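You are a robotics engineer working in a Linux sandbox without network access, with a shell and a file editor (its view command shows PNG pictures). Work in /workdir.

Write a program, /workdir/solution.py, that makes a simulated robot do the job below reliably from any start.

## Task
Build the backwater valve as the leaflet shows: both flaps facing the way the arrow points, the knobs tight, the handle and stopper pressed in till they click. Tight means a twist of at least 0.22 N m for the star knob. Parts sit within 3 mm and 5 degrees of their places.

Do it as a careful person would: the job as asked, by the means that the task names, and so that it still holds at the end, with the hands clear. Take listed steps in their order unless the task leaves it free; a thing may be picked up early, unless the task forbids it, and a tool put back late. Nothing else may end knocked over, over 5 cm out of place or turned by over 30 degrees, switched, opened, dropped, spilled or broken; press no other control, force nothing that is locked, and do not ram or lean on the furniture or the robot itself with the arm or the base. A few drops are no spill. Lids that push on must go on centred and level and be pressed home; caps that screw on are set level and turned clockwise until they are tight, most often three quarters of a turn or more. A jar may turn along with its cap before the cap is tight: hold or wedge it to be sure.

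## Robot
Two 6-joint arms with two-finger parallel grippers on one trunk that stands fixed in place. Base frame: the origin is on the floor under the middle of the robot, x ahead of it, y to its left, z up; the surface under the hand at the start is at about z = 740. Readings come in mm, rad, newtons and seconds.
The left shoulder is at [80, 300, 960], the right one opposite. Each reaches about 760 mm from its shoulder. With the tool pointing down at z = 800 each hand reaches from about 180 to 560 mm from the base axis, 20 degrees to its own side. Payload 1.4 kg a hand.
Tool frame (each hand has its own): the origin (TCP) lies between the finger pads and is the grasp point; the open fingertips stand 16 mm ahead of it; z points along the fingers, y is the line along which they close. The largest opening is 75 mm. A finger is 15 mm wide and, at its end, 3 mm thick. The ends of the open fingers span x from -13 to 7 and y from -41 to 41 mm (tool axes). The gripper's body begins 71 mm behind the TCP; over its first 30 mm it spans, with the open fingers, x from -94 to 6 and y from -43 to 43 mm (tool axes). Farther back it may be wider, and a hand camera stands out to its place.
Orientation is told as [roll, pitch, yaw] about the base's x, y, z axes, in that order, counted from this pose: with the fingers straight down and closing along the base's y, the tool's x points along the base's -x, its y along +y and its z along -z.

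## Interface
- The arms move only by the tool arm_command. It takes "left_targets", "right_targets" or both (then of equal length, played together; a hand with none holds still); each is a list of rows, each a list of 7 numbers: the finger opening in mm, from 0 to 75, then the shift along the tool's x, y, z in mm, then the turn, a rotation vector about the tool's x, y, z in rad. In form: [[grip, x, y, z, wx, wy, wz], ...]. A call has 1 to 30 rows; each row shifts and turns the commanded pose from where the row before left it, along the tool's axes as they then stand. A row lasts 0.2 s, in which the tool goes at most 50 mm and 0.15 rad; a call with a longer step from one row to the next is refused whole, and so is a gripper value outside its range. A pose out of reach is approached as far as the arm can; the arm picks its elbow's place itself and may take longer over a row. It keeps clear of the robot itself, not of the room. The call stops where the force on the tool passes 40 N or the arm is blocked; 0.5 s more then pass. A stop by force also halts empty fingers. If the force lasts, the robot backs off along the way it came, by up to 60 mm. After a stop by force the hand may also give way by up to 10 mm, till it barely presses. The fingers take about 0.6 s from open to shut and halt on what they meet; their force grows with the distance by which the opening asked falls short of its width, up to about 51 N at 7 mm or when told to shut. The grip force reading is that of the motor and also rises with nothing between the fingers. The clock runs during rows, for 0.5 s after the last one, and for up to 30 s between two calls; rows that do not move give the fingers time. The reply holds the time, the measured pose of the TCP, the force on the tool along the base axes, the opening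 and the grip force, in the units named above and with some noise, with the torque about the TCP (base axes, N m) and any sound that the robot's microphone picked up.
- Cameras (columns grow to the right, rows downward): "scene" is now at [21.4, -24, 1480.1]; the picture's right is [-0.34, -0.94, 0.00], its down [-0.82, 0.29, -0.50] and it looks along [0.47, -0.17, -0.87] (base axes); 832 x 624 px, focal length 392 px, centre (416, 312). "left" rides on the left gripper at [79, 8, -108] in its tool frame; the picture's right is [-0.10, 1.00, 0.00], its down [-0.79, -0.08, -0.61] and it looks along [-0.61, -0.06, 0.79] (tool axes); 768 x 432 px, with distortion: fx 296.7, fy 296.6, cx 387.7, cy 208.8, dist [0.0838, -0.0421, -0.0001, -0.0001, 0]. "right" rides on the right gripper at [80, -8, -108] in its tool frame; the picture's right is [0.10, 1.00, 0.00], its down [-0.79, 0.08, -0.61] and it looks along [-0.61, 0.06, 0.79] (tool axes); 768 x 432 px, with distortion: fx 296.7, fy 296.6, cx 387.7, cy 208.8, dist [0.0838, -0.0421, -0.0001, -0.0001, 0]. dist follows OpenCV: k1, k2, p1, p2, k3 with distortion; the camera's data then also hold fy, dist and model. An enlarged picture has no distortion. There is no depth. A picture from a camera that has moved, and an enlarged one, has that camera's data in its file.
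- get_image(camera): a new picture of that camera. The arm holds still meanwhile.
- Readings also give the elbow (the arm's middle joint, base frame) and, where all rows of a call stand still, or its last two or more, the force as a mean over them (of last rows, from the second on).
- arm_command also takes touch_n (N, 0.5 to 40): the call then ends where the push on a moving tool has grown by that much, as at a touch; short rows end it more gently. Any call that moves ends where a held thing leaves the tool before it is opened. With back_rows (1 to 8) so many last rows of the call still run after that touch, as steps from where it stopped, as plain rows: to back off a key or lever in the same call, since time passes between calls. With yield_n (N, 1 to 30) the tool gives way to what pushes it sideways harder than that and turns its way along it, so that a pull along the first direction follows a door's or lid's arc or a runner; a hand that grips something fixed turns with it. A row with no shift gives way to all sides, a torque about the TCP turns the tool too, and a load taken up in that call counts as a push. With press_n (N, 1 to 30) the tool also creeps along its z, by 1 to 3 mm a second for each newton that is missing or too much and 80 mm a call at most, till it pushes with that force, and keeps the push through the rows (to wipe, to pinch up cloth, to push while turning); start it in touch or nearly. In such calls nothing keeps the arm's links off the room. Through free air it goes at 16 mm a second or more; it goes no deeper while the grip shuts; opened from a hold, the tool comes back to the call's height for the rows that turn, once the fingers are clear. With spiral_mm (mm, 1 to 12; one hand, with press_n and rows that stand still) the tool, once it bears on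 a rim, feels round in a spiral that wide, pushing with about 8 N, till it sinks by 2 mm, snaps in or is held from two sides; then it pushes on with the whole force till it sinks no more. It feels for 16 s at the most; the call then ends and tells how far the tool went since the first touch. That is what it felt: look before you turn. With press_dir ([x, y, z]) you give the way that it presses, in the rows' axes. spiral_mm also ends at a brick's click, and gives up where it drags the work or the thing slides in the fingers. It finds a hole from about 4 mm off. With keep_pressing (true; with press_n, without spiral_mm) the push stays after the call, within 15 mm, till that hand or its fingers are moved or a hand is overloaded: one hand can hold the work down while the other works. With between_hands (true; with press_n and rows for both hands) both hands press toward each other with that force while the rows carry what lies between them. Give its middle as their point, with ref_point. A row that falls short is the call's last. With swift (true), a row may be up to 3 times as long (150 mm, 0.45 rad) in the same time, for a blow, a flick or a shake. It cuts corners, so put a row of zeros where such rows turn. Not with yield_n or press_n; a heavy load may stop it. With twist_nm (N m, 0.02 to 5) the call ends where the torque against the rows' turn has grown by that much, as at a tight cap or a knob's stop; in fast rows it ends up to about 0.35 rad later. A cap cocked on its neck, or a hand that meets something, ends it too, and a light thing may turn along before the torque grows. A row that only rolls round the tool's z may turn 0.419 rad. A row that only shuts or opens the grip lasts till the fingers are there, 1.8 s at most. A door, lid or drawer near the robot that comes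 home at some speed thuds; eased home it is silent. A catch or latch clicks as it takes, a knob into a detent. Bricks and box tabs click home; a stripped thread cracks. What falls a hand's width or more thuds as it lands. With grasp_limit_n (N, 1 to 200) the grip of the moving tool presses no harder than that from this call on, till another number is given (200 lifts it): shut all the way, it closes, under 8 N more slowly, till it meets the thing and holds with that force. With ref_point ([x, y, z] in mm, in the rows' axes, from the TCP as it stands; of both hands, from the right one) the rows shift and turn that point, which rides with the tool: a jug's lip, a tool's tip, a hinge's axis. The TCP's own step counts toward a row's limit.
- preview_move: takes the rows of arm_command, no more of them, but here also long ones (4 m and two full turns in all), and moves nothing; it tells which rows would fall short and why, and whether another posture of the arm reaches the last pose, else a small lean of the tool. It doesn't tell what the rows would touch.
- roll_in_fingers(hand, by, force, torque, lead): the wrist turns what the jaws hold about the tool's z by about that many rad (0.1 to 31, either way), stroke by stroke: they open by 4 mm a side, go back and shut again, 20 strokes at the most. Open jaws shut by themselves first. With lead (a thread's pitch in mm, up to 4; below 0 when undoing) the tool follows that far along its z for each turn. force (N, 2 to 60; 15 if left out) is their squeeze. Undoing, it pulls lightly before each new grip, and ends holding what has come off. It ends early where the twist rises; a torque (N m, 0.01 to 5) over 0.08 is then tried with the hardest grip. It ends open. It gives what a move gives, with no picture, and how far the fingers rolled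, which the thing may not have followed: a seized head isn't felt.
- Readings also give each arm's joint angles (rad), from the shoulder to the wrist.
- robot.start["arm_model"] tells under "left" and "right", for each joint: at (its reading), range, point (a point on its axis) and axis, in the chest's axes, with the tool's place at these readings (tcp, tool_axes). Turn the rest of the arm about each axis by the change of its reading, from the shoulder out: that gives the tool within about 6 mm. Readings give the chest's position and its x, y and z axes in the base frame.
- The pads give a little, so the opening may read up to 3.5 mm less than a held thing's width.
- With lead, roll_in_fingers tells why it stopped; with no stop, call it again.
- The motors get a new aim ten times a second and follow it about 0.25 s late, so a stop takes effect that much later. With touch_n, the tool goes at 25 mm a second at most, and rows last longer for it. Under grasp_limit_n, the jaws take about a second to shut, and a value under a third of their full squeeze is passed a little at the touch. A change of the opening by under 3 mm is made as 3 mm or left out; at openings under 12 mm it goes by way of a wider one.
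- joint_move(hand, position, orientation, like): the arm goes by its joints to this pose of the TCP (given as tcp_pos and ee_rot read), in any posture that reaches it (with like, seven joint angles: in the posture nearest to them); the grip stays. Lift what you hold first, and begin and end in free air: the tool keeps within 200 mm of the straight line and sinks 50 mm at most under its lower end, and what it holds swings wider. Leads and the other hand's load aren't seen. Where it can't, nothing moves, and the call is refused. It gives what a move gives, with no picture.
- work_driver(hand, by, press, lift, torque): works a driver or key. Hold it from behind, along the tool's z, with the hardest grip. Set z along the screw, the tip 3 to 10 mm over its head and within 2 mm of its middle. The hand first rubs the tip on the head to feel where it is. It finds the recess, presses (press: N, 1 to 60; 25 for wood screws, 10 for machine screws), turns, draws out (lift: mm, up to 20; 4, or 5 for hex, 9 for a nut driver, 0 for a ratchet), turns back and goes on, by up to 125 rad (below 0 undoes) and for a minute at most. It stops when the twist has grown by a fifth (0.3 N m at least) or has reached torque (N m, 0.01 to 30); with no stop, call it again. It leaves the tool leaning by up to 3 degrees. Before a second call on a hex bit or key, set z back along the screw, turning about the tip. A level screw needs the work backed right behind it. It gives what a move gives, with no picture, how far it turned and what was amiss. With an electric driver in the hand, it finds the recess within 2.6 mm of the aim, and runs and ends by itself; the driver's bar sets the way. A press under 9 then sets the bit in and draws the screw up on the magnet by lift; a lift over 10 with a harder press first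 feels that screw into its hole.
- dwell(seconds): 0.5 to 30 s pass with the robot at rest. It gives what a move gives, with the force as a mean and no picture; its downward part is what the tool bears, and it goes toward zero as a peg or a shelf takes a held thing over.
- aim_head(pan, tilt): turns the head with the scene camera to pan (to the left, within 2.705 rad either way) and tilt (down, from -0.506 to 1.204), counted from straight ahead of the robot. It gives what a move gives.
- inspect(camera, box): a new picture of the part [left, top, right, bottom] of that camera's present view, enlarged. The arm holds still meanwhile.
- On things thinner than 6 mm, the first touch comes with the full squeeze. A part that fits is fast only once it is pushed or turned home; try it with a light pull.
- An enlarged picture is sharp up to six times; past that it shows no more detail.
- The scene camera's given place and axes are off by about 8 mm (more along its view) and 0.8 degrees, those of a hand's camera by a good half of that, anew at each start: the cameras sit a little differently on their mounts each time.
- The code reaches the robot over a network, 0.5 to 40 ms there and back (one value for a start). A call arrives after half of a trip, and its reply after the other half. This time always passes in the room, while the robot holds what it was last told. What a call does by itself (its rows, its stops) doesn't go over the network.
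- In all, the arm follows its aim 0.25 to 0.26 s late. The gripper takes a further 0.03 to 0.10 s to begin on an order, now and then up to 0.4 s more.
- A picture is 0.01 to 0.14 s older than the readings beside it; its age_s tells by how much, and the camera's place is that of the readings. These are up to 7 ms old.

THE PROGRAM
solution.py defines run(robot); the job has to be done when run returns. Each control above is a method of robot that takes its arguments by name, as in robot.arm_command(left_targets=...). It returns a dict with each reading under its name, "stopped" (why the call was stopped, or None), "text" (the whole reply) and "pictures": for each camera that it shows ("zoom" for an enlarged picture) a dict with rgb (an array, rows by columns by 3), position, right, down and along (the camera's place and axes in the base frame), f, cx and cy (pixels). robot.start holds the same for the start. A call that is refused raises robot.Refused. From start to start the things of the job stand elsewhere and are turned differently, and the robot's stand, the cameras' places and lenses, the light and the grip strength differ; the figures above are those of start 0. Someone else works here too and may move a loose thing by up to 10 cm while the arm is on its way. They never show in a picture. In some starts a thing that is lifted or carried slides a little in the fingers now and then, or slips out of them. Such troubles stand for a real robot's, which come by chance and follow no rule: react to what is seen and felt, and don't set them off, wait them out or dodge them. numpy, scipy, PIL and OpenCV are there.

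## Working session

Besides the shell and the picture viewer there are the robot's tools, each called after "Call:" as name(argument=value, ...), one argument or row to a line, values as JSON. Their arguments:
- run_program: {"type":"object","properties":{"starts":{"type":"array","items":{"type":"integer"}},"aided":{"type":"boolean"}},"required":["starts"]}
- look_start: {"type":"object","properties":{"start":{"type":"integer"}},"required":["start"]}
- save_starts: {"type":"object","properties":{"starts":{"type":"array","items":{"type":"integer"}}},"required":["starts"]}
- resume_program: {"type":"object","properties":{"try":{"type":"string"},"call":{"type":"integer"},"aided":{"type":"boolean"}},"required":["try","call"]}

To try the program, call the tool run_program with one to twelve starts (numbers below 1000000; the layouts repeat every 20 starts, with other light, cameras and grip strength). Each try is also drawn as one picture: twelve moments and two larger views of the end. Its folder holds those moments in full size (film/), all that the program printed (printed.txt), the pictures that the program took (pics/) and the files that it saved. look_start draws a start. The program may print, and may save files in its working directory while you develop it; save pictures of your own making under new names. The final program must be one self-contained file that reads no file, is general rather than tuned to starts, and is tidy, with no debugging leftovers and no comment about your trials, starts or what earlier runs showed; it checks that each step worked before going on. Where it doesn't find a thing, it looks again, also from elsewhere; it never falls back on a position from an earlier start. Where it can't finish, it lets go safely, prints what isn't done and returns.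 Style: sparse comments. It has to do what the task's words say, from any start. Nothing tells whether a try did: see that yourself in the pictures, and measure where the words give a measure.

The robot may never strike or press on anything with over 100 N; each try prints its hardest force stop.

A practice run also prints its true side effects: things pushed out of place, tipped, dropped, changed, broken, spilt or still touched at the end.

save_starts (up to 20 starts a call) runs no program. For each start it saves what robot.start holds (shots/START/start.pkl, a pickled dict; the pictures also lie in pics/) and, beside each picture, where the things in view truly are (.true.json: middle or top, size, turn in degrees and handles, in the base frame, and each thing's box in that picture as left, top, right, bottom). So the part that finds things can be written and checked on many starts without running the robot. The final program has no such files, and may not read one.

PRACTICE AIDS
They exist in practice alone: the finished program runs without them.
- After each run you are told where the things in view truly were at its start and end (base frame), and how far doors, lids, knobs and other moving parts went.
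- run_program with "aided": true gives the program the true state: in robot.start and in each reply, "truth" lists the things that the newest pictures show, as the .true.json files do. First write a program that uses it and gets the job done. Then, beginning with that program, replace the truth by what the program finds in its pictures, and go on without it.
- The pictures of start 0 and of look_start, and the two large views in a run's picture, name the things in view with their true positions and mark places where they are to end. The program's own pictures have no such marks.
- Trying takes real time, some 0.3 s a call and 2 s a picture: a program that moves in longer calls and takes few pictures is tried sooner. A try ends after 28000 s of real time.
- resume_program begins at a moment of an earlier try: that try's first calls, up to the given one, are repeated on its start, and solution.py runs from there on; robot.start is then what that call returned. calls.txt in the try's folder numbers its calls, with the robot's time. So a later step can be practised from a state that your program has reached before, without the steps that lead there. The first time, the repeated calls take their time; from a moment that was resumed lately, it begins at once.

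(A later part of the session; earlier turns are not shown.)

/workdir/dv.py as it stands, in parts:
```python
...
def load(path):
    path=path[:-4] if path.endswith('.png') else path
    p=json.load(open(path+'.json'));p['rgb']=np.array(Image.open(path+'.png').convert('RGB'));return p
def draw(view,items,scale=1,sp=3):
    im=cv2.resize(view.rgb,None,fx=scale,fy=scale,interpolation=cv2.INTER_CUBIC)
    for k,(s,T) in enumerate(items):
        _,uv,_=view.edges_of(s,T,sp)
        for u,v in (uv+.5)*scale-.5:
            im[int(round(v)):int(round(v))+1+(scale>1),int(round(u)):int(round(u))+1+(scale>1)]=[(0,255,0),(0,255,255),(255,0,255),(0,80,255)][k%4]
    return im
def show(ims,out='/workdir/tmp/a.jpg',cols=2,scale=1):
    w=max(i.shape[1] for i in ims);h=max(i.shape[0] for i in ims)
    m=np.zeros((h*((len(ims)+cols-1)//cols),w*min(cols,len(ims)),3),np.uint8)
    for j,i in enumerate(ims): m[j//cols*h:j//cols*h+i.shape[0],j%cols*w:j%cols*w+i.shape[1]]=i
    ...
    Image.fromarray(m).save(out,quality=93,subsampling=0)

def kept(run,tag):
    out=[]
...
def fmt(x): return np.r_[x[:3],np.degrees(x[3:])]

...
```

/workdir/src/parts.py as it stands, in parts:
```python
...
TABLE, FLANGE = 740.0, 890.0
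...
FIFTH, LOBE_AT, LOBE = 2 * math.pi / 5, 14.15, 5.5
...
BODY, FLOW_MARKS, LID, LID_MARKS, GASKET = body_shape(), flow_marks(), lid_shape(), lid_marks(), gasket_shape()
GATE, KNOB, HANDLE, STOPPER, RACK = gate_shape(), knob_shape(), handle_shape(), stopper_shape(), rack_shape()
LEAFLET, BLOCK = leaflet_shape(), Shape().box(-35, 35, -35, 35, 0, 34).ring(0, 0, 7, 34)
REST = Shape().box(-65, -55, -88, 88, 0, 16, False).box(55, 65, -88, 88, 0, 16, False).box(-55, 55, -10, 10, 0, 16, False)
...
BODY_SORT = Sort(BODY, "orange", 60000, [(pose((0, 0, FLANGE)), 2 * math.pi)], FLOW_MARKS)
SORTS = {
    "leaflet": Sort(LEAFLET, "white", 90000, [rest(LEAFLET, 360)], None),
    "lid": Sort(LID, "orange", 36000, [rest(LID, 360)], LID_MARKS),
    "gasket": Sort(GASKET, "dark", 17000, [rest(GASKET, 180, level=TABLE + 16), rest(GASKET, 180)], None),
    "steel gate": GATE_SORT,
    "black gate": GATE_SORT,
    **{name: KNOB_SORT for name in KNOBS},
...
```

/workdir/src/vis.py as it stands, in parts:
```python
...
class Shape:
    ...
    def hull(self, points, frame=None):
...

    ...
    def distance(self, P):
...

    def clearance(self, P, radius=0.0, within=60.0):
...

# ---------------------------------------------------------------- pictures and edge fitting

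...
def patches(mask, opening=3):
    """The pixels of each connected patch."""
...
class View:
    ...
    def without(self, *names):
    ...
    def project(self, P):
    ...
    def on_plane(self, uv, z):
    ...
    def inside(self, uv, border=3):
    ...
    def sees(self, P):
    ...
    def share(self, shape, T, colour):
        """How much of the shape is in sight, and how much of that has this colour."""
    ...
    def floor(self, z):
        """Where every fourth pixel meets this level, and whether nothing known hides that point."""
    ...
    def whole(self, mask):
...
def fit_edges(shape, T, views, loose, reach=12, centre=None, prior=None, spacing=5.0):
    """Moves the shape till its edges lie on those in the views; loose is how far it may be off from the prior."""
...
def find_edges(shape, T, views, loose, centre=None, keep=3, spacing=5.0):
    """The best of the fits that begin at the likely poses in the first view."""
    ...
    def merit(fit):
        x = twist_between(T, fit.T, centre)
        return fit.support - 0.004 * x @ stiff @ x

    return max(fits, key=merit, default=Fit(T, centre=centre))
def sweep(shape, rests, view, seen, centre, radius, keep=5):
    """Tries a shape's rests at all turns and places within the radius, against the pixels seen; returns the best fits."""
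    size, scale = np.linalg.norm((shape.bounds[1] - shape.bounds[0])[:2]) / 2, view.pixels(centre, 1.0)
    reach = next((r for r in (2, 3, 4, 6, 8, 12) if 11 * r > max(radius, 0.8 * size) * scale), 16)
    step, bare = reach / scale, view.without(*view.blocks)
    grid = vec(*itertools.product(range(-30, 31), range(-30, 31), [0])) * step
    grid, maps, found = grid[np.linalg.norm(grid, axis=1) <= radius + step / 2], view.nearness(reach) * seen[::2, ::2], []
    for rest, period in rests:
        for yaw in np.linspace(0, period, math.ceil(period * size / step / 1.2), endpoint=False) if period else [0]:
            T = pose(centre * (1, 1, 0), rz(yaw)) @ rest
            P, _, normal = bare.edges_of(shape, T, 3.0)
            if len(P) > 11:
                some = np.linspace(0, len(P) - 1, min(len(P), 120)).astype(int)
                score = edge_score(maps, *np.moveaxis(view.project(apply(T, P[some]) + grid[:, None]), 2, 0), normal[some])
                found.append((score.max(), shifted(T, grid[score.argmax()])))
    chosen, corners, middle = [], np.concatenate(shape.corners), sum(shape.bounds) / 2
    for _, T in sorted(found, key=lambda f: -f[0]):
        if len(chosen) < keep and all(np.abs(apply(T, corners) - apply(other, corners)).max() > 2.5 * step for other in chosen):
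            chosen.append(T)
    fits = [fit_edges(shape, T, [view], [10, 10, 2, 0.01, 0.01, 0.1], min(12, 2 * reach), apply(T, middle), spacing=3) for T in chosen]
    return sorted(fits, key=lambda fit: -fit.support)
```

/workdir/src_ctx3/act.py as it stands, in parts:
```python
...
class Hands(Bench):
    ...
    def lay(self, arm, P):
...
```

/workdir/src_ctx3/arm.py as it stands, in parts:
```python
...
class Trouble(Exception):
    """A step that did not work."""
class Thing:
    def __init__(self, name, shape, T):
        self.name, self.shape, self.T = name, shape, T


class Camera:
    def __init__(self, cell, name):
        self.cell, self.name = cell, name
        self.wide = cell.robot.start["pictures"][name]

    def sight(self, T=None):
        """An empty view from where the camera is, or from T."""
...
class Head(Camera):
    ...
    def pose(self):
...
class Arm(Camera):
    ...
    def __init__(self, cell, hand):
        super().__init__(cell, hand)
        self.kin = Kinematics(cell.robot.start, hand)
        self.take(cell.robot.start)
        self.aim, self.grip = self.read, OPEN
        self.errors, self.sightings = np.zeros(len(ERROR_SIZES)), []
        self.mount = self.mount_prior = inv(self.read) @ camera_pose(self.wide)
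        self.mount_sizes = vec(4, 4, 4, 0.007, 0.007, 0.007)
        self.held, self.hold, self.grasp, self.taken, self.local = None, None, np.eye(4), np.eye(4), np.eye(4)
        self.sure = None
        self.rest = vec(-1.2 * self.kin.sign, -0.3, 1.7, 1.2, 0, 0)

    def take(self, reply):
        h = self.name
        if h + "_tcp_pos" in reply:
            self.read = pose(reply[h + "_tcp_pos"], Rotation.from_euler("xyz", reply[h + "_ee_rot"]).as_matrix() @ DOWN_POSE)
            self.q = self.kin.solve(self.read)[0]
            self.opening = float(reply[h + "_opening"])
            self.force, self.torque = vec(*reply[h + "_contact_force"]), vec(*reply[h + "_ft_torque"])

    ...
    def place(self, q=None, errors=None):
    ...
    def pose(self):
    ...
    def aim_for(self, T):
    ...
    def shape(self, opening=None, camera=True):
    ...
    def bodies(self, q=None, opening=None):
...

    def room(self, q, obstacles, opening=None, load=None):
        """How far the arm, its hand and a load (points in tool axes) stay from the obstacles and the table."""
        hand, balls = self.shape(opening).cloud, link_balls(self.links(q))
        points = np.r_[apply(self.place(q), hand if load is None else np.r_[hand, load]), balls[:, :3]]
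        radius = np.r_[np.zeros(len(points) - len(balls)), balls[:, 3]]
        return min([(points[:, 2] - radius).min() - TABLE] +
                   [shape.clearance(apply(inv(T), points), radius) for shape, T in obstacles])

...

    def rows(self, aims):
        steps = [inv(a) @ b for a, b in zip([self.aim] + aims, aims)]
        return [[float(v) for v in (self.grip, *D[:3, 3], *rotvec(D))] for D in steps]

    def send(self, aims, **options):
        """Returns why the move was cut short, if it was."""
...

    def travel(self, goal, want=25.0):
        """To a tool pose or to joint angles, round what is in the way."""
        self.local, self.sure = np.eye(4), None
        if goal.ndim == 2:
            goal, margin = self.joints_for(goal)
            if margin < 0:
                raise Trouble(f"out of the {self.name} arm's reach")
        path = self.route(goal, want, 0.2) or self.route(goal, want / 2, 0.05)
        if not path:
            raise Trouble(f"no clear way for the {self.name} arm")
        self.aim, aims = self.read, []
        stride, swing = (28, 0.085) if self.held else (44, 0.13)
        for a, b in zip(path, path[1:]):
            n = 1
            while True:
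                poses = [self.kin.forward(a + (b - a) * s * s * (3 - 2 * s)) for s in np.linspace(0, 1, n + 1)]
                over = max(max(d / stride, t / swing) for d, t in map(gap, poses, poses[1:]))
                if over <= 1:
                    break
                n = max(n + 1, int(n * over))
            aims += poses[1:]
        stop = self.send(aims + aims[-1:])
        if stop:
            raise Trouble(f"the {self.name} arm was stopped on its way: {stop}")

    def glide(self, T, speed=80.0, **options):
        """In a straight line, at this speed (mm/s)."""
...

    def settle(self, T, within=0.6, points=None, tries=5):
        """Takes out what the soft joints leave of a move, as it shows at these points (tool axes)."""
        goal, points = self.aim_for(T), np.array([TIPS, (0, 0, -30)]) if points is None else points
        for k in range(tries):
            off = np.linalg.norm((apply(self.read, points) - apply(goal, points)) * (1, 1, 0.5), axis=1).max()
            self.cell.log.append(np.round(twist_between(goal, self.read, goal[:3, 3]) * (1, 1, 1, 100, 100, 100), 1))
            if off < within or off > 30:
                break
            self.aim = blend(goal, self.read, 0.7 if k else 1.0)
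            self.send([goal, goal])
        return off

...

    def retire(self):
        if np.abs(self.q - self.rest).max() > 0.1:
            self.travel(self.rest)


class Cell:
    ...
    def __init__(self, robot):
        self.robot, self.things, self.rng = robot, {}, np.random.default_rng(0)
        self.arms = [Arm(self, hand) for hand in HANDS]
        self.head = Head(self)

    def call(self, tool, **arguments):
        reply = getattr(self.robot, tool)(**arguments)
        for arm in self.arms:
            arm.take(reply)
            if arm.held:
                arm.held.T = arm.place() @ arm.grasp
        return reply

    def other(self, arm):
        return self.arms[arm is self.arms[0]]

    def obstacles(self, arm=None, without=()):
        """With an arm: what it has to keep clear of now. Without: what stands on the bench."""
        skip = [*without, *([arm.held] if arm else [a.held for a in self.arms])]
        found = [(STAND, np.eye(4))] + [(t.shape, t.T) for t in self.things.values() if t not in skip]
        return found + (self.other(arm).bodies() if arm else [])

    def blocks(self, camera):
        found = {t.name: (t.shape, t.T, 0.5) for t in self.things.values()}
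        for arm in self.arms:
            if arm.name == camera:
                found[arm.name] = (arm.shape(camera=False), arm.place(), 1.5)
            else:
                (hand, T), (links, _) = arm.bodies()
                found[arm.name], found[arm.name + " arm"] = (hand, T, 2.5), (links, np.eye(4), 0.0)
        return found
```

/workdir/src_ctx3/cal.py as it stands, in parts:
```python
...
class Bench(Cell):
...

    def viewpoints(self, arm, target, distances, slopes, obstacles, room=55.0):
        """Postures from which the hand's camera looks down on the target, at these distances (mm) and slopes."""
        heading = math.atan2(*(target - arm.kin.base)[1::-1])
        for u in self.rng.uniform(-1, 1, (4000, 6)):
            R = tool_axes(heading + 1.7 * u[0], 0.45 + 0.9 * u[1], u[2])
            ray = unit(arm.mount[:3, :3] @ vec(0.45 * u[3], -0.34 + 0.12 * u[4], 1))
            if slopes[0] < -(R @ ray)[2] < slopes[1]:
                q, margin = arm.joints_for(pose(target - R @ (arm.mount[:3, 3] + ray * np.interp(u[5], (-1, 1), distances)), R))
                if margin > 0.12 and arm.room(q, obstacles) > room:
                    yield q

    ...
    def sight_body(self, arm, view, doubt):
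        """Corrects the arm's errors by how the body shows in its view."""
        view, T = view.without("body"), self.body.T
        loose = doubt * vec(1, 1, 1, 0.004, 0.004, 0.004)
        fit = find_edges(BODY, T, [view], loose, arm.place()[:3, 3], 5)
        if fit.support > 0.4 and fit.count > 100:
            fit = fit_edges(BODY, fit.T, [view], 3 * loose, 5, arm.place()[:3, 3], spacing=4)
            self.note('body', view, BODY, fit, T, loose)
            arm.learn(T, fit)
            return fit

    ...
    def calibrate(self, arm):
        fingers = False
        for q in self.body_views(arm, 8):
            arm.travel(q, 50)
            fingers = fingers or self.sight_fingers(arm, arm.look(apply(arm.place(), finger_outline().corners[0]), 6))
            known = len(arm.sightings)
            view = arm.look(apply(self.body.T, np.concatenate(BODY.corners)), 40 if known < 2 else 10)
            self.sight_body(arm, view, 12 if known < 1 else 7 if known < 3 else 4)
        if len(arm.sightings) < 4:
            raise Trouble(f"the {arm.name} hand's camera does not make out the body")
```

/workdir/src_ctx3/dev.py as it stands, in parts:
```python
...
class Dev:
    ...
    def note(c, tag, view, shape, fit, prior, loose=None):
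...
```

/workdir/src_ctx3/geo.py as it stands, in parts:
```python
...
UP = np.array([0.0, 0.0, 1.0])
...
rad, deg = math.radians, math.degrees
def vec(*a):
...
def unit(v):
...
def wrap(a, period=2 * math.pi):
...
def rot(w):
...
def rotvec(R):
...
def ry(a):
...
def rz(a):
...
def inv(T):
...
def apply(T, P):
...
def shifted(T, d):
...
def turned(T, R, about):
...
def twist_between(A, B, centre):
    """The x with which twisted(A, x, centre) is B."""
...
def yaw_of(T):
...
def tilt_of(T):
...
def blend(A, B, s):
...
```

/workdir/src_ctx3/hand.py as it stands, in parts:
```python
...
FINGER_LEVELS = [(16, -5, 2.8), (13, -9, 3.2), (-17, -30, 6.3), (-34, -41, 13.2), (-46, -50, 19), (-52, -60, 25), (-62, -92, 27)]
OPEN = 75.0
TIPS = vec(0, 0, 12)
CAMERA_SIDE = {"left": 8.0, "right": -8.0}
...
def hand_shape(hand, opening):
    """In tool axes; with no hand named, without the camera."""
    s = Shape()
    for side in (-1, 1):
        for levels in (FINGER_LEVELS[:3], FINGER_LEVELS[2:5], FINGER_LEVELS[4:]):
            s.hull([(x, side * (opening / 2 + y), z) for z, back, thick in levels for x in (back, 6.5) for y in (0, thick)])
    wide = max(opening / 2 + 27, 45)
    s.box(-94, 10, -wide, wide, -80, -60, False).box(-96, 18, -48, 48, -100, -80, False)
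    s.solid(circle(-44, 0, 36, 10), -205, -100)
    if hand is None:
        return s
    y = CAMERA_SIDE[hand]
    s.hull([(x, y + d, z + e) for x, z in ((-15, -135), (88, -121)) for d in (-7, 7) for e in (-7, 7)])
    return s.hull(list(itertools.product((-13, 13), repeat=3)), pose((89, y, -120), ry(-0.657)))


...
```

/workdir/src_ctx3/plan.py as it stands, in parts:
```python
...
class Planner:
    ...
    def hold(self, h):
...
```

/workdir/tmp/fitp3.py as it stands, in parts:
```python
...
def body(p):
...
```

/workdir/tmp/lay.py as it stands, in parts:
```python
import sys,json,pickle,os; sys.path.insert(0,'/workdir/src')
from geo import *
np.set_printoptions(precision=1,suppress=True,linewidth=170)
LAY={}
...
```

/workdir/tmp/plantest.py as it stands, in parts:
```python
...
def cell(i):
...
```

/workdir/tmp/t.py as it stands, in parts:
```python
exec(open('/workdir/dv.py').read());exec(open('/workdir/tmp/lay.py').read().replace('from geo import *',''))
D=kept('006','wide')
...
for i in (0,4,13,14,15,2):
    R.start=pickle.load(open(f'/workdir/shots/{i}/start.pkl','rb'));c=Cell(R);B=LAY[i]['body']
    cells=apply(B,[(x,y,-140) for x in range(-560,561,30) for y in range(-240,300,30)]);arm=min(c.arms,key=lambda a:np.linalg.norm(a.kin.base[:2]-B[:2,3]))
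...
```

```bash
cd /workdir && python3 - <<'E'
def sub(path, old, new, count=1):
    s=open(path).read()
    assert old in s, (path, old[:60])
    open(path,'w').write(s.replace(old,new,count))
v='src/vis.py'
sub(v,'''    for rest, period in rests:
        for yaw in np.linspace(0, period, math.ceil(period * size / step / 1.2), endpoint=False) if period else [0]:
            T = pose(centre * (1, 1, 0), rz(yaw)) @ rest
''','''    facing = math.atan2(*(centre - view.T[:3, 3])[1::-1]) - math.pi / 2
    for rest, period in rests:
        for yaw in np.linspace(-period / 2, period / 2, int(period * size / step / 1.2) + 1, endpoint=False):
            T = pose(centre * (1, 1, 0), rz(facing + yaw)) @ rest
''')
sub('src/parts.py','[rest(LEAFLET, 360)]','[rest(LEAFLET, 140)]')
h='src/hand.py'
sub(h,'''    if hand is None:
        return s
    y = CAMERA_SIDE[hand]
    s.hull([(x, y + d, z + e) for x, z in ((-15, -135), (88, -121)) for d in (-7, 7) for e in (-7, 7)])
    return s.hull(list(itertools.product((-13, 13), repeat=3)), pose((89, y, -120), ry(-0.657)))
''','''    if hand:
        y = CAMERA_SIDE[hand]
        s.hull([(x, y + d, z + e) for x, z in ((-15, -135), (88, -121)) for d in (-7, 7) for e in (-7, 7)])
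        s.hull(list(itertools.product((-13, 13), repeat=3)), pose((89, y, -120), ry(-0.657)))
    z, back, thick = np.array([np.interp(np.linspace(0, 2, 17) ** 0.5 * 2 ** 0.5, range(3), c) for c in zip(*FINGER_LEVELS[:3])])
    rim = np.r_[np.c_[back, thick, z], np.c_[0 * z + 6.5, thick, z], [(x, 2.8, 16) for x in (-2, 1, 4)]]
    s.cloud = np.concatenate([s.cloud] + [(rim * (1, k, 1) + (0, opening / 2, 0)) * (1, side, 1) for k in (0, 1) for side in (-1, 1)])
    return s
''')
sub(h,'''    z, back, thick = np.array([np.interp(np.linspace(0, 2, 17) ** 0.5 * 2 ** 0.5, range(3), c) for c in zip(*FINGER_LEVELS[:3])])
''','''    z = np.arange(16.0, -18, -3)
    back, thick = (np.interp(-z, [-level[0] for level in FINGER_LEVELS], [level[k] for level in FINGER_LEVELS]) for k in (1, 2))
''')
a='src/arm.py'
sub(a,'''    def __init__(self, name, shape, T):
        self.name, self.shape, self.T = name, shape, T
''','''    def __init__(self, name, shape, T):
        self.name, self.shape, self.T = name, shape, T

    def corners(self):
        return apply(self.T, np.concatenate(self.shape.corners))

    def middle(self):
        return apply(self.T, sum(self.shape.bounds) / 2)
''')
s=open(a).read()
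i=s.index('    def rows(self, aims):');j=s.index('    def travel(')
s=s[:i]+'''    def send(self, aims, grips=None, **options):
        """Returns why the move was cut short, if it was."""
        grips = grips or [self.grip] * len(aims)
        for k in range(0, len(aims), 30):
            part = aims[k:k + 30]
            steps = [inv(a) @ b for a, b in zip([self.aim] + part, part)]
            rows = [[float(v) for v in (grip, *D[:3, 3], *rotvec(D))] for grip, D in zip(grips[k:], steps)]
            reply = self.cell.call("arm_command", **{self.name + "_targets": rows}, **options)
            self.aim = self.read if reply["stopped"] or "out of reach" in reply["text"] else part[-1]
            if reply["stopped"]:
                return reply["stopped"]

'''+s[j:]
i=s.index('    def settle(');j=s.index('    def retire(')
s=s[:i]+'''    def settle(self, T, within, points=(TIPS, (0, 0, -30)), tries=4, most=25.0):
        """Takes out what the soft joints leave of a move, as it shows at these points (tool axes); returns what is left."""
        goal = self.aim_for(T)
        for k in range(tries + 1):
            off = np.linalg.norm((apply(self.read, points) - apply(goal, points)) * (1, 1, 0.5), axis=1).max()
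            if off < within or off > most or k == tries:
                return off
            self.aim = blend(goal, self.read, 0.7 if k else 1.0)
            if self.send([goal, goal]):
                return math.inf

    def fingers(self, opening):
        self.grip = float(np.clip(opening, 0, OPEN))
        self.send([self.aim] * 2)

'''+s[j:]
s=s.replace('''        self.robot, self.things, self.rng = robot, {}, np.random.default_rng(0)
''','''        self.robot, self.things, self.heard, self.rng = robot, {}, "", np.random.default_rng(0)
''')
s=s.replace('''        reply = getattr(self.robot, tool)(**arguments)
        for arm in self.arms:
            arm.take(reply)
            if arm.held:
                arm.held.T = arm.place() @ arm.grasp
        return reply
''','''        try:
            reply = getattr(self.robot, tool)(**arguments)
        except self.robot.Refused as why:
            raise Trouble(f"the robot refused a call: {why}")
        self.heard += " ".join(line for line in reply["text"].splitlines() if "heard" in line)
        for arm in self.arms:
            arm.take(reply)
        for arm in self.arms:
            if arm.held and arm.opening < arm.hold.width - 4.5:
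                lost, arm.held = self.things.pop(arm.held.name), None
                raise Trouble(f"the {lost.name} slipped out of the fingers")
            if arm.held:
                arm.held.T = arm.place() @ arm.grasp
        return reply
''')
s=s.replace('''        self.rest = vec(-1.2 * self.kin.sign, -0.3, 1.7, 1.2, 0, 0)
''','''        self.rest = self.folded(1.2)
''')
s=s.replace('''    def take(self, reply):''','''    def folded(self, outward, forward=0.0):
        """A posture that keeps the hand high over all that may stand on the bench."""
        return vec(-outward * self.kin.sign, forward - 0.3, 1.7 - forward, 1.2, 0, 0)

    def take(self, reply):''')
s=s.replace('''    def blocks(self, camera):
        found = {t.name: (t.shape, t.T, 0.5) for t in self.things.values()}
        for arm in self.arms:
            if arm.name == camera:
                found[arm.name] = (arm.shape(camera=False), arm.place(), 1.5)
            else:
                (hand, T), (links, _) = arm.bodies()
                found[arm.name], found[arm.name + " arm"] = (hand, T, 2.5), (links, np.eye(4), 0.0)
        return found
''','''    def blocks(self, camera):
        found = {t.name: (t.shape, t.T, 0.5) for t in self.things.values()}
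        for arm in self.arms:
            found.update({arm.name: (arm.shape(camera=False), arm.place(), 1.5)} if arm.name == camera else arm.blocks(arm.q))
        return found
''')
s=s.replace('''    def room(self, q, obstacles''','''    def blocks(self, q):
        hand, links = self.bodies(q)
        return {self.name: (*hand, 2.5 if self.sightings else 12.0), self.name + " arm": (*links, 5.0)}

    def room(self, q, obstacles''')
open(a,'w').write(s)
E
cat > src/sur.py <<'E'


# ---------------------------------------------------------------- finding things

NEEDED = [name for name in SORTS if name not in ("leaflet", "block")]


def padded(view, mm):
    """The view with what stands in its way made larger."""
    view = copy.copy(view)
    view.blocks = {name: (shape, T, grow + mm) for name, (shape, T, grow) in view.blocks.items()}
    return view


def right_way_round(sort, fit, view):
    """The fit, or the same turned end for end, whichever shows the sort's marks better."""
    if sort.marks is None:
        return fit
    other = fit_edges(sort.shape, fit.T @ pose(R=rz(math.pi)), [view], [4, 4, 2, 0.01, 0.01, 0.03], 5, spacing=3)
    return max((fit, other), key=lambda f: f.support + fit_edges(sort.marks, f.T, [view], [1, 1, 1, 0.005, 0.005, 0.01], 3, spacing=3).support)


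def brightness(thing, view):
    W = apply(thing.T, thing.shape.cloud)
    u, v = view.project(W[view.without(thing.name).sees(W)]).astype(int).T
    return np.median(view.rgb[v, u].max(1)) if len(u) else 128


class Bench(Cell):
    def __init__(self, robot):
        super().__init__(robot)
        self.body = self.top = self.unseen = None

    def missing(self, names=SORTS):
        return [name for name in names if name not in self.things]

    def margin(self, P):
        """How far points lie inside the bench's edge."""
        if self.top is None:
            return np.full(np.shape(P)[:-1], np.inf)
        T, half = self.top
        return (half - np.abs(apply(inv(T), P)[..., :2])).min(-1)

    def guesses(self, sort, view):
        """Fits of the sort to the patches of its colour that nothing known explains, the best first."""
        seen = view.whole(padded(view, 3).floor(TABLE)[1])
        level, size = apply(sort.rests[0][0], sum(sort.shape.bounds) / 2)[2], np.ptp(sort.shape.bounds, axis=0).max() / 2
        fits = []
        for pixels in patches(view.colour(sort.colour) & seen & view.whole(self.margin(view.floor(level)[0]) > 15)):
            W = view.on_plane(pixels, level)
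            centre, extent = (W.min(0) + W.max(0)) / 2, np.ptp(W, axis=0).max() / 2
            if 0.15 < len(pixels) / view.pixels(centre, 1.0) ** 2 / sort.area < 6 and np.linalg.norm(centre[:2]) < 1300:
                fits += sweep(sort.shape, sort.rests, view, seen, centre, min(abs(extent - size) + 0.5 * size + 5, 220), 4)[:1]
        return sorted((fit for fit in fits if fit.support > 0.3), key=lambda fit: -fit.support)

    def confirm(self, name, sort, camera, guess):
        """Takes a close look at a guess; returns the thing if it is there."""
        thing = Thing(name, sort.shape, guess.T)
        view = camera.look(thing.corners(), 25)
        fits = sweep(sort.shape, sort.rests, view, view.whole(view.floor(TABLE)[1]), thing.middle(), 10)
        fits.append(fit_edges(sort.shape, guess.T, [view], [10, 10, 2, 0.01, 0.01, 0.1], 12, thing.middle(), spacing=3))
        fit = right_way_round(sort, max(fits, key=lambda f: f.support), view)
        in_sight, coloured = view.share(sort.shape, fit.T, sort.colour)
        thing.T, thing.tone = fit.T, brightness(thing, view)
        clash = any(other.shape.clearance(apply(inv(other.T) @ fit.T, sort.shape.cloud)) < -3 for other in self.things.values() if other.name in SORTS)
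        if fit.support > 0.5 and fit.count > 40 and in_sight > 0.3 and (coloured > 0.5 or sort.colour == "other") and not clash:
            return thing

    def review(self, view, names):
        """Forgets the things that should show in this view and don't."""
        for thing in [self.things[name] for name in names if name in self.things]:
            rest = view.without(thing.name)
            if padded(rest, 3).share(thing.shape, thing.T, "other")[0] > 0.6:
                fit = find_edges(thing.shape, thing.T, [rest], [4, 4, 1, 0.005, 0.005, 0.04], spacing=3)
                colour = SORTS[thing.name].colour
                if fit.support < 0.35 or colour != "other" and rest.share(thing.shape, fit.T, colour)[1] < 0.45:
                    del self.things[thing.name]

    def scan(self, camera, doubted=()):
        """Looks for whatever is missing with this camera, from where it is."""
        view, barren = camera.look(), []
        self.review(view, doubted)
        for name in self.missing():
            view.blocks, sort = self.blocks(camera.name), SORTS[name]
            for guess in [] if any(sort is s for s in barren) else self.guesses(sort, view)[:3]:
                thing = self.confirm(name, sort, camera, guess)
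                if thing:
                    self.things[name] = thing
                    break
            else:
                barren.append(sort)
        self.add_stands()
        view.blocks = self.blocks(camera.name)
        self.unseen = self.unseen[~padded(view, 12).sees(self.unseen) | ~view.inside(view.project(self.unseen), 20)]
        for thing in self.things.values():
            self.unseen = self.unseen[thing.shape.distance(apply(inv(thing.T), self.unseen)) > 15]

    def add_stands(self):
        """The rack and the gasket's rest are known by what stands in them."""
        def stands(name, level):
            return name in self.things and abs(self.things[name].T[2, 3] - TABLE - level) < 5 and tilt_of(self.things[name].T) < 0.1

        gates = [self.things[name] for name in ("steel gate", "black gate") if stands(name, 10)]
        if len(gates) == 2:
            self.things["rack"] = Thing("rack", RACK, pose((*(gates[0].T + gates[1].T)[:2, 3] / 2, TABLE), rz(yaw_of(gates[0].T))))
        if stands("gasket", 16):
            self.things["rest"] = Thing("rest", REST, shifted(self.things["gasket"].T, -16 * UP))

    def forget_views(self):
        T, half = self.top
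        cells = apply(T, [(x, y, 12) for x, y in itertools.product(*(np.arange(25 - h, h - 20, 25) for h in half))])
        self.unseen = cells[np.min([np.linalg.norm((cells - arm.kin.base)[:, :2], axis=1) for arm in self.arms], 0) < 780]

    def uncover(self):
        """Swings an arm, high up, out of the head's way to what it has not seen; tells whether that was worth it."""
        def gain(arm, q):
            view = self.head.sight()
            view.blocks.update(arm.blocks(q))
            return padded(view, 12).sees(self.unseen).sum()

        options = [(arm, arm.folded(outward, forward)) for arm in self.arms for outward in (-0.1, 0.4, 0.9, 1.4, 1.9) for forward in (0, 0.7)]
        arm, q = max(options, key=lambda option: gain(*option))
        if gain(arm, q) < 8:
            return False
        arm.travel(q, 50)
        self.scan(self.head)
        return True

    def peer(self):
        """Looks with a hand's camera where no camera has seen the bench yet; tells whether there was such a view."""
        options = []
        for target in self.rng.permutation(self.unseen)[:10]:
            for arm in (arm for arm in self.arms if not arm.held):
                for q in itertools.islice(self.viewpoints(arm, target, (260, 420), (0.6, 1), self.obstacles(arm), 55, 600), 4):
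                    view = arm.sight(arm.place(q) @ arm.mount)
                    view.blocks[arm.name] = (arm.shape(camera=False), arm.place(q), 1.5)
                    near = np.linalg.norm(self.unseen - view.T[:3, 3], axis=1) < 520
                    options.append(((padded(view, 12).sees(self.unseen) & view.inside(view.project(self.unseen), 30) & near).sum(), arm, q))
        gain, arm, q = max(options, key=lambda option: option[0], default=(0, None, None))
        if gain:
            arm.travel(q, 50)
            self.scan(arm)
        return gain > 0

    def search(self, names, by_hand=True):
        for look, tries in ((self.uncover, 3), (self.peer, 8 * by_hand)):
            for _ in range(tries):
                if not self.missing(names) or not look():
                    break
        self.park()

    def park(self):
        for arm in self.arms:
            arm.retire()

    # ---- the first looks

    def stow(self):
        for arm in self.arms:
            T = arm.place()
            tilt = rot(0.3 * np.cross(unit((T[:3, 3] - arm.kin.base) * (1, 1, 0)), UP))
            arm.glide(shifted(turned(T, tilt, T[:3, 3]), 130 * UP), 120)
            arm.travel(arm.folded(-arm.q[0] * arm.kin.sign))
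            arm.retire()

    def find_body(self):
        """Finds the bolted body, and corrects the head's camera so that the body is level at its height."""
        pan, tilt = self.head.home
        for outward, (more_pan, more_tilt) in itertools.product((1.2, 1.9, 0.2), ((0, 0), (0.6, -0.1), (-0.6, -0.1))):
            for arm in self.arms:
                if abs(arm.q[0] - arm.folded(outward)[0]) > 0.1:
                    arm.travel(arm.folded(outward))
            self.head.turn(pan + more_pan, tilt + more_tilt)
            wide = self.head.look()
            for guess in self.guesses(BODY_SORT, wide)[:2]:
                view = self.head.look(apply(guess.T, np.concatenate(BODY.corners)), 25)
                fit = right_way_round(BODY_SORT, find_edges(BODY, guess.T, [view], [8, 8, 10, 0.015, 0.015, 0.03]), view)
                fit = fit_edges(BODY, fit.T, [view], [30, 30, 30, 0.03, 0.03, 0.1], 8, spacing=3)
                if fit.support > 0.55 and fit.count > 200:
                    level = turned(np.eye(4), rot(np.cross(fit.T[:3, 2], UP)), view.T[:3, 3])
                    level[2, 3] += FLANGE - (level @ fit.T)[2, 3]
                    self.head.fix, wide.T = inv(self.head.given) @ level @ view.T, level @ wide.T
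                    self.body = self.things["body"] = Thing("body", BODY, pose((level @ fit.T)[:3, 3], rz(yaw_of(level @ fit.T))))
                    return self.measure_bench(wide)
        raise Trouble("the valve body was not found")

    def measure_bench(self, view):
        pieces = [view.on_plane(pixels, TABLE)[:, :2] for pixels in patches(view.colour("wood") & view.whole(view.floor(TABLE)[1]), 7)]
        pieces = [P for P in pieces if len(P) > 300 and np.linalg.norm(P - self.body.T[:2, 3], axis=1).min() < 520]
        if not pieces:
            raise Trouble("the bench was not made out")
        middle, size, turn = cv2.minAreaRect(np.concatenate(pieces).astype(np.float32))
        self.top = pose((*middle, TABLE), rz(rad(turn))), vec(*size) / 2

    def survey(self):
        self.stow()
        self.find_body()
        self.forget_views()
        self.scan(self.head)
        self.search(SORTS, by_hand=False)
        for arm in self.arms:
            self.calibrate(arm)
            arm.retire()
        self.search(SORTS)
        if self.missing(NEEDED):
            raise Trouble("not found: " + ", ".join(self.missing(NEEDED)))
        steel, black = self.things["steel gate"], self.things["black gate"]
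        if steel.tone < black.tone:
            steel.T, black.T = black.T, steel.T

    # ---- getting the arms right

E
python3 - <<'E'
s=open('/workdir/src/cal.py').read()
s=s[s.index('    def viewpoints('):]
s=s.replace("obstacles, room=55.0):","obstacles, room=55.0, tries=4000):").replace("(4000, 6)","(tries, 6)").replace("            self.note('body', view, BODY, fit, T, loose)\n","").replace("            return fit\n","")
s=s.replace("arm.look(apply(self.body.T, np.concatenate(BODY.corners)), 40","arm.look(self.body.corners(), 40")
open('/workdir/src/sur.py','a').write(s)
E
rm src/cal.py
cat > tmp/surtest.py <<'E'
import os,sys;os.environ['MODS']='geo vis parts hand arm sur'
exec(open('/workdir/dv.py').read());exec(open('/workdir/tmp/lay.py').read().replace('from geo import *',''))
class Fake:
    Refused=ValueError
    def __init__(s,i,d=None):
        s.start=pickle.load(open(f'/workdir/shots/{i}/start.pkl','rb'));s.pic=dict(s.start['pictures']['scene']);s.n=0
        if d: s.pic['rgb']=d['rgb']
    def get_image(s,camera): return dict(text='',pictures={'scene':s.pic})
    def inspect(s,camera,box):
        s.n+=1;l,t,r,b=box;k=832/(r-l);p=dict(s.pic);p['rgb']=cv2.resize(s.pic['rgb'][t:b,l:r],(832,round((b-t)*k)),interpolation=cv2.INTER_CUBIC);p.update(f=p['f']*k,cx=(p['cx']-l)*k,cy=(p['cy']-t)*k)
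        return dict(text='',pictures={'zoom':p})
D=dict(zip((0,13,14,15,4,5),kept('006','wide')));ims=[]
for a in sys.argv[1].split(','):
    i=int(a.strip('w'));d=D[i] if 'w' in a else None;r=Fake(i,d);c=Bench(r);t0=time.time()
    for k,arm in enumerate(c.arms):
        if d: arm.q=d['q'][k]
        arm.travel=lambda *a:None
    c.head.turn=lambda *a:None
    try: c.find_body()
    except Trouble as e: print(a,e);continue
    c.forget_views();c.scan(c.head);B=LAY[i]['body'];W=c.body.T@inv(B)
    print(a,'body',fmt(twist_between(B,c.body.T,B[:3,3])).round(1),'bench',apply(inv(c.body.T),c.top[0][:3,3]).round()[:2],c.top[1].round(),'missing',c.missing(),'unseen',len(c.unseen),'zooms',r.n,'%.1fs'%(time.time()-t0))
    T=[(n,t) for n,ts in LAY[i].items() if n!='body' for t in ts];o=''
    for t in c.things.values():
        if t.name in SORTS:
            n,x=min(T,key=lambda e:np.linalg.norm(apply(W,e[1]['centre'])-t.middle()));e=np.linalg.norm((apply(W,x['centre'])-t.middle())[:2])
            o+=f" {t.name[:5]}:{e:.0f}/{deg(wrap(yaw_of(inv(W)@t.T)-rad(x['yaw']),FIFTH if 'knob' in n else 2*math.pi)):.0f}"+(f"t{deg(tilt_of(t.T)):.0f}" if tilt_of(t.T)>.1 else '')
    print('    ',o);v=c.head.look();ims.append(draw(v.without(*v.blocks),[(t.shape,t.T) for t in c.things.values()],1,2))
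show(ims[:4],cols=2)
E
python3 tmp/surtest.py 0w,13w,14w,15w,4w,5w
```

```text
0w body [-9.8  3.1  0.   0.   0.   0.2] bench [ -2. 105.] [368. 643.] missing ['leaflet', 'lid', 'steel gate', 'black gate', 'knob 4', 'stopper', 'block'] unseen 199 zooms 17 13.8s
      gaske:2/0 knob :2/0 knob :2/-1 knob :1/0 handl:1/1t98Traceback (most recent call last):
  File "/workdir/tmp/surtest.py", line 28, in <module>
    print('    ',o);v=c.head.look();ims.append(draw(v.without(*v.blocks),[(t.shape,t.T) for t in c.things.values()],1,2))
                                               ~~~~^^^^^^^^^^^^^^^^^^^^^^^^^^^^^^^^^^^^^^^^^^^^^^^^^^^^^^^^^^^^^^^^^^^^^
  File "<string>", line 12, in draw
  File "<string>", line 389, in edges_of
  File "<string>", line 295, in samples
IndexError: too many indices for array: array is 1-dimensional, but 2 were indexed
```

```bash
cd /workdir && ls && wc -l src/*.py && cat build.sh
```

```text
__pycache__
build.sh
dv.py
mont.py
pics
runs
shots
solution.py
src
src_ctx3
start0
tmp
  187 src/act.py
  348 src/arm.py
  109 src/dev.py
   53 src/dev0.py
  176 src/geo.py
   55 src/hand.py
  142 src/parts.py
  246 src/plan.py
  263 src/sur.py
  415 src/vis.py
 1994 total
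#!/bin/bash
# build.sh "mods" [extra file]
cd /workdir; : > solution.py
for m in $1; do cat src/$m.py >> solution.py; done
[ -n "$2" ] && cat $2 >> solution.py
python3 -m py_compile solution.py && wc -l solution.py
```

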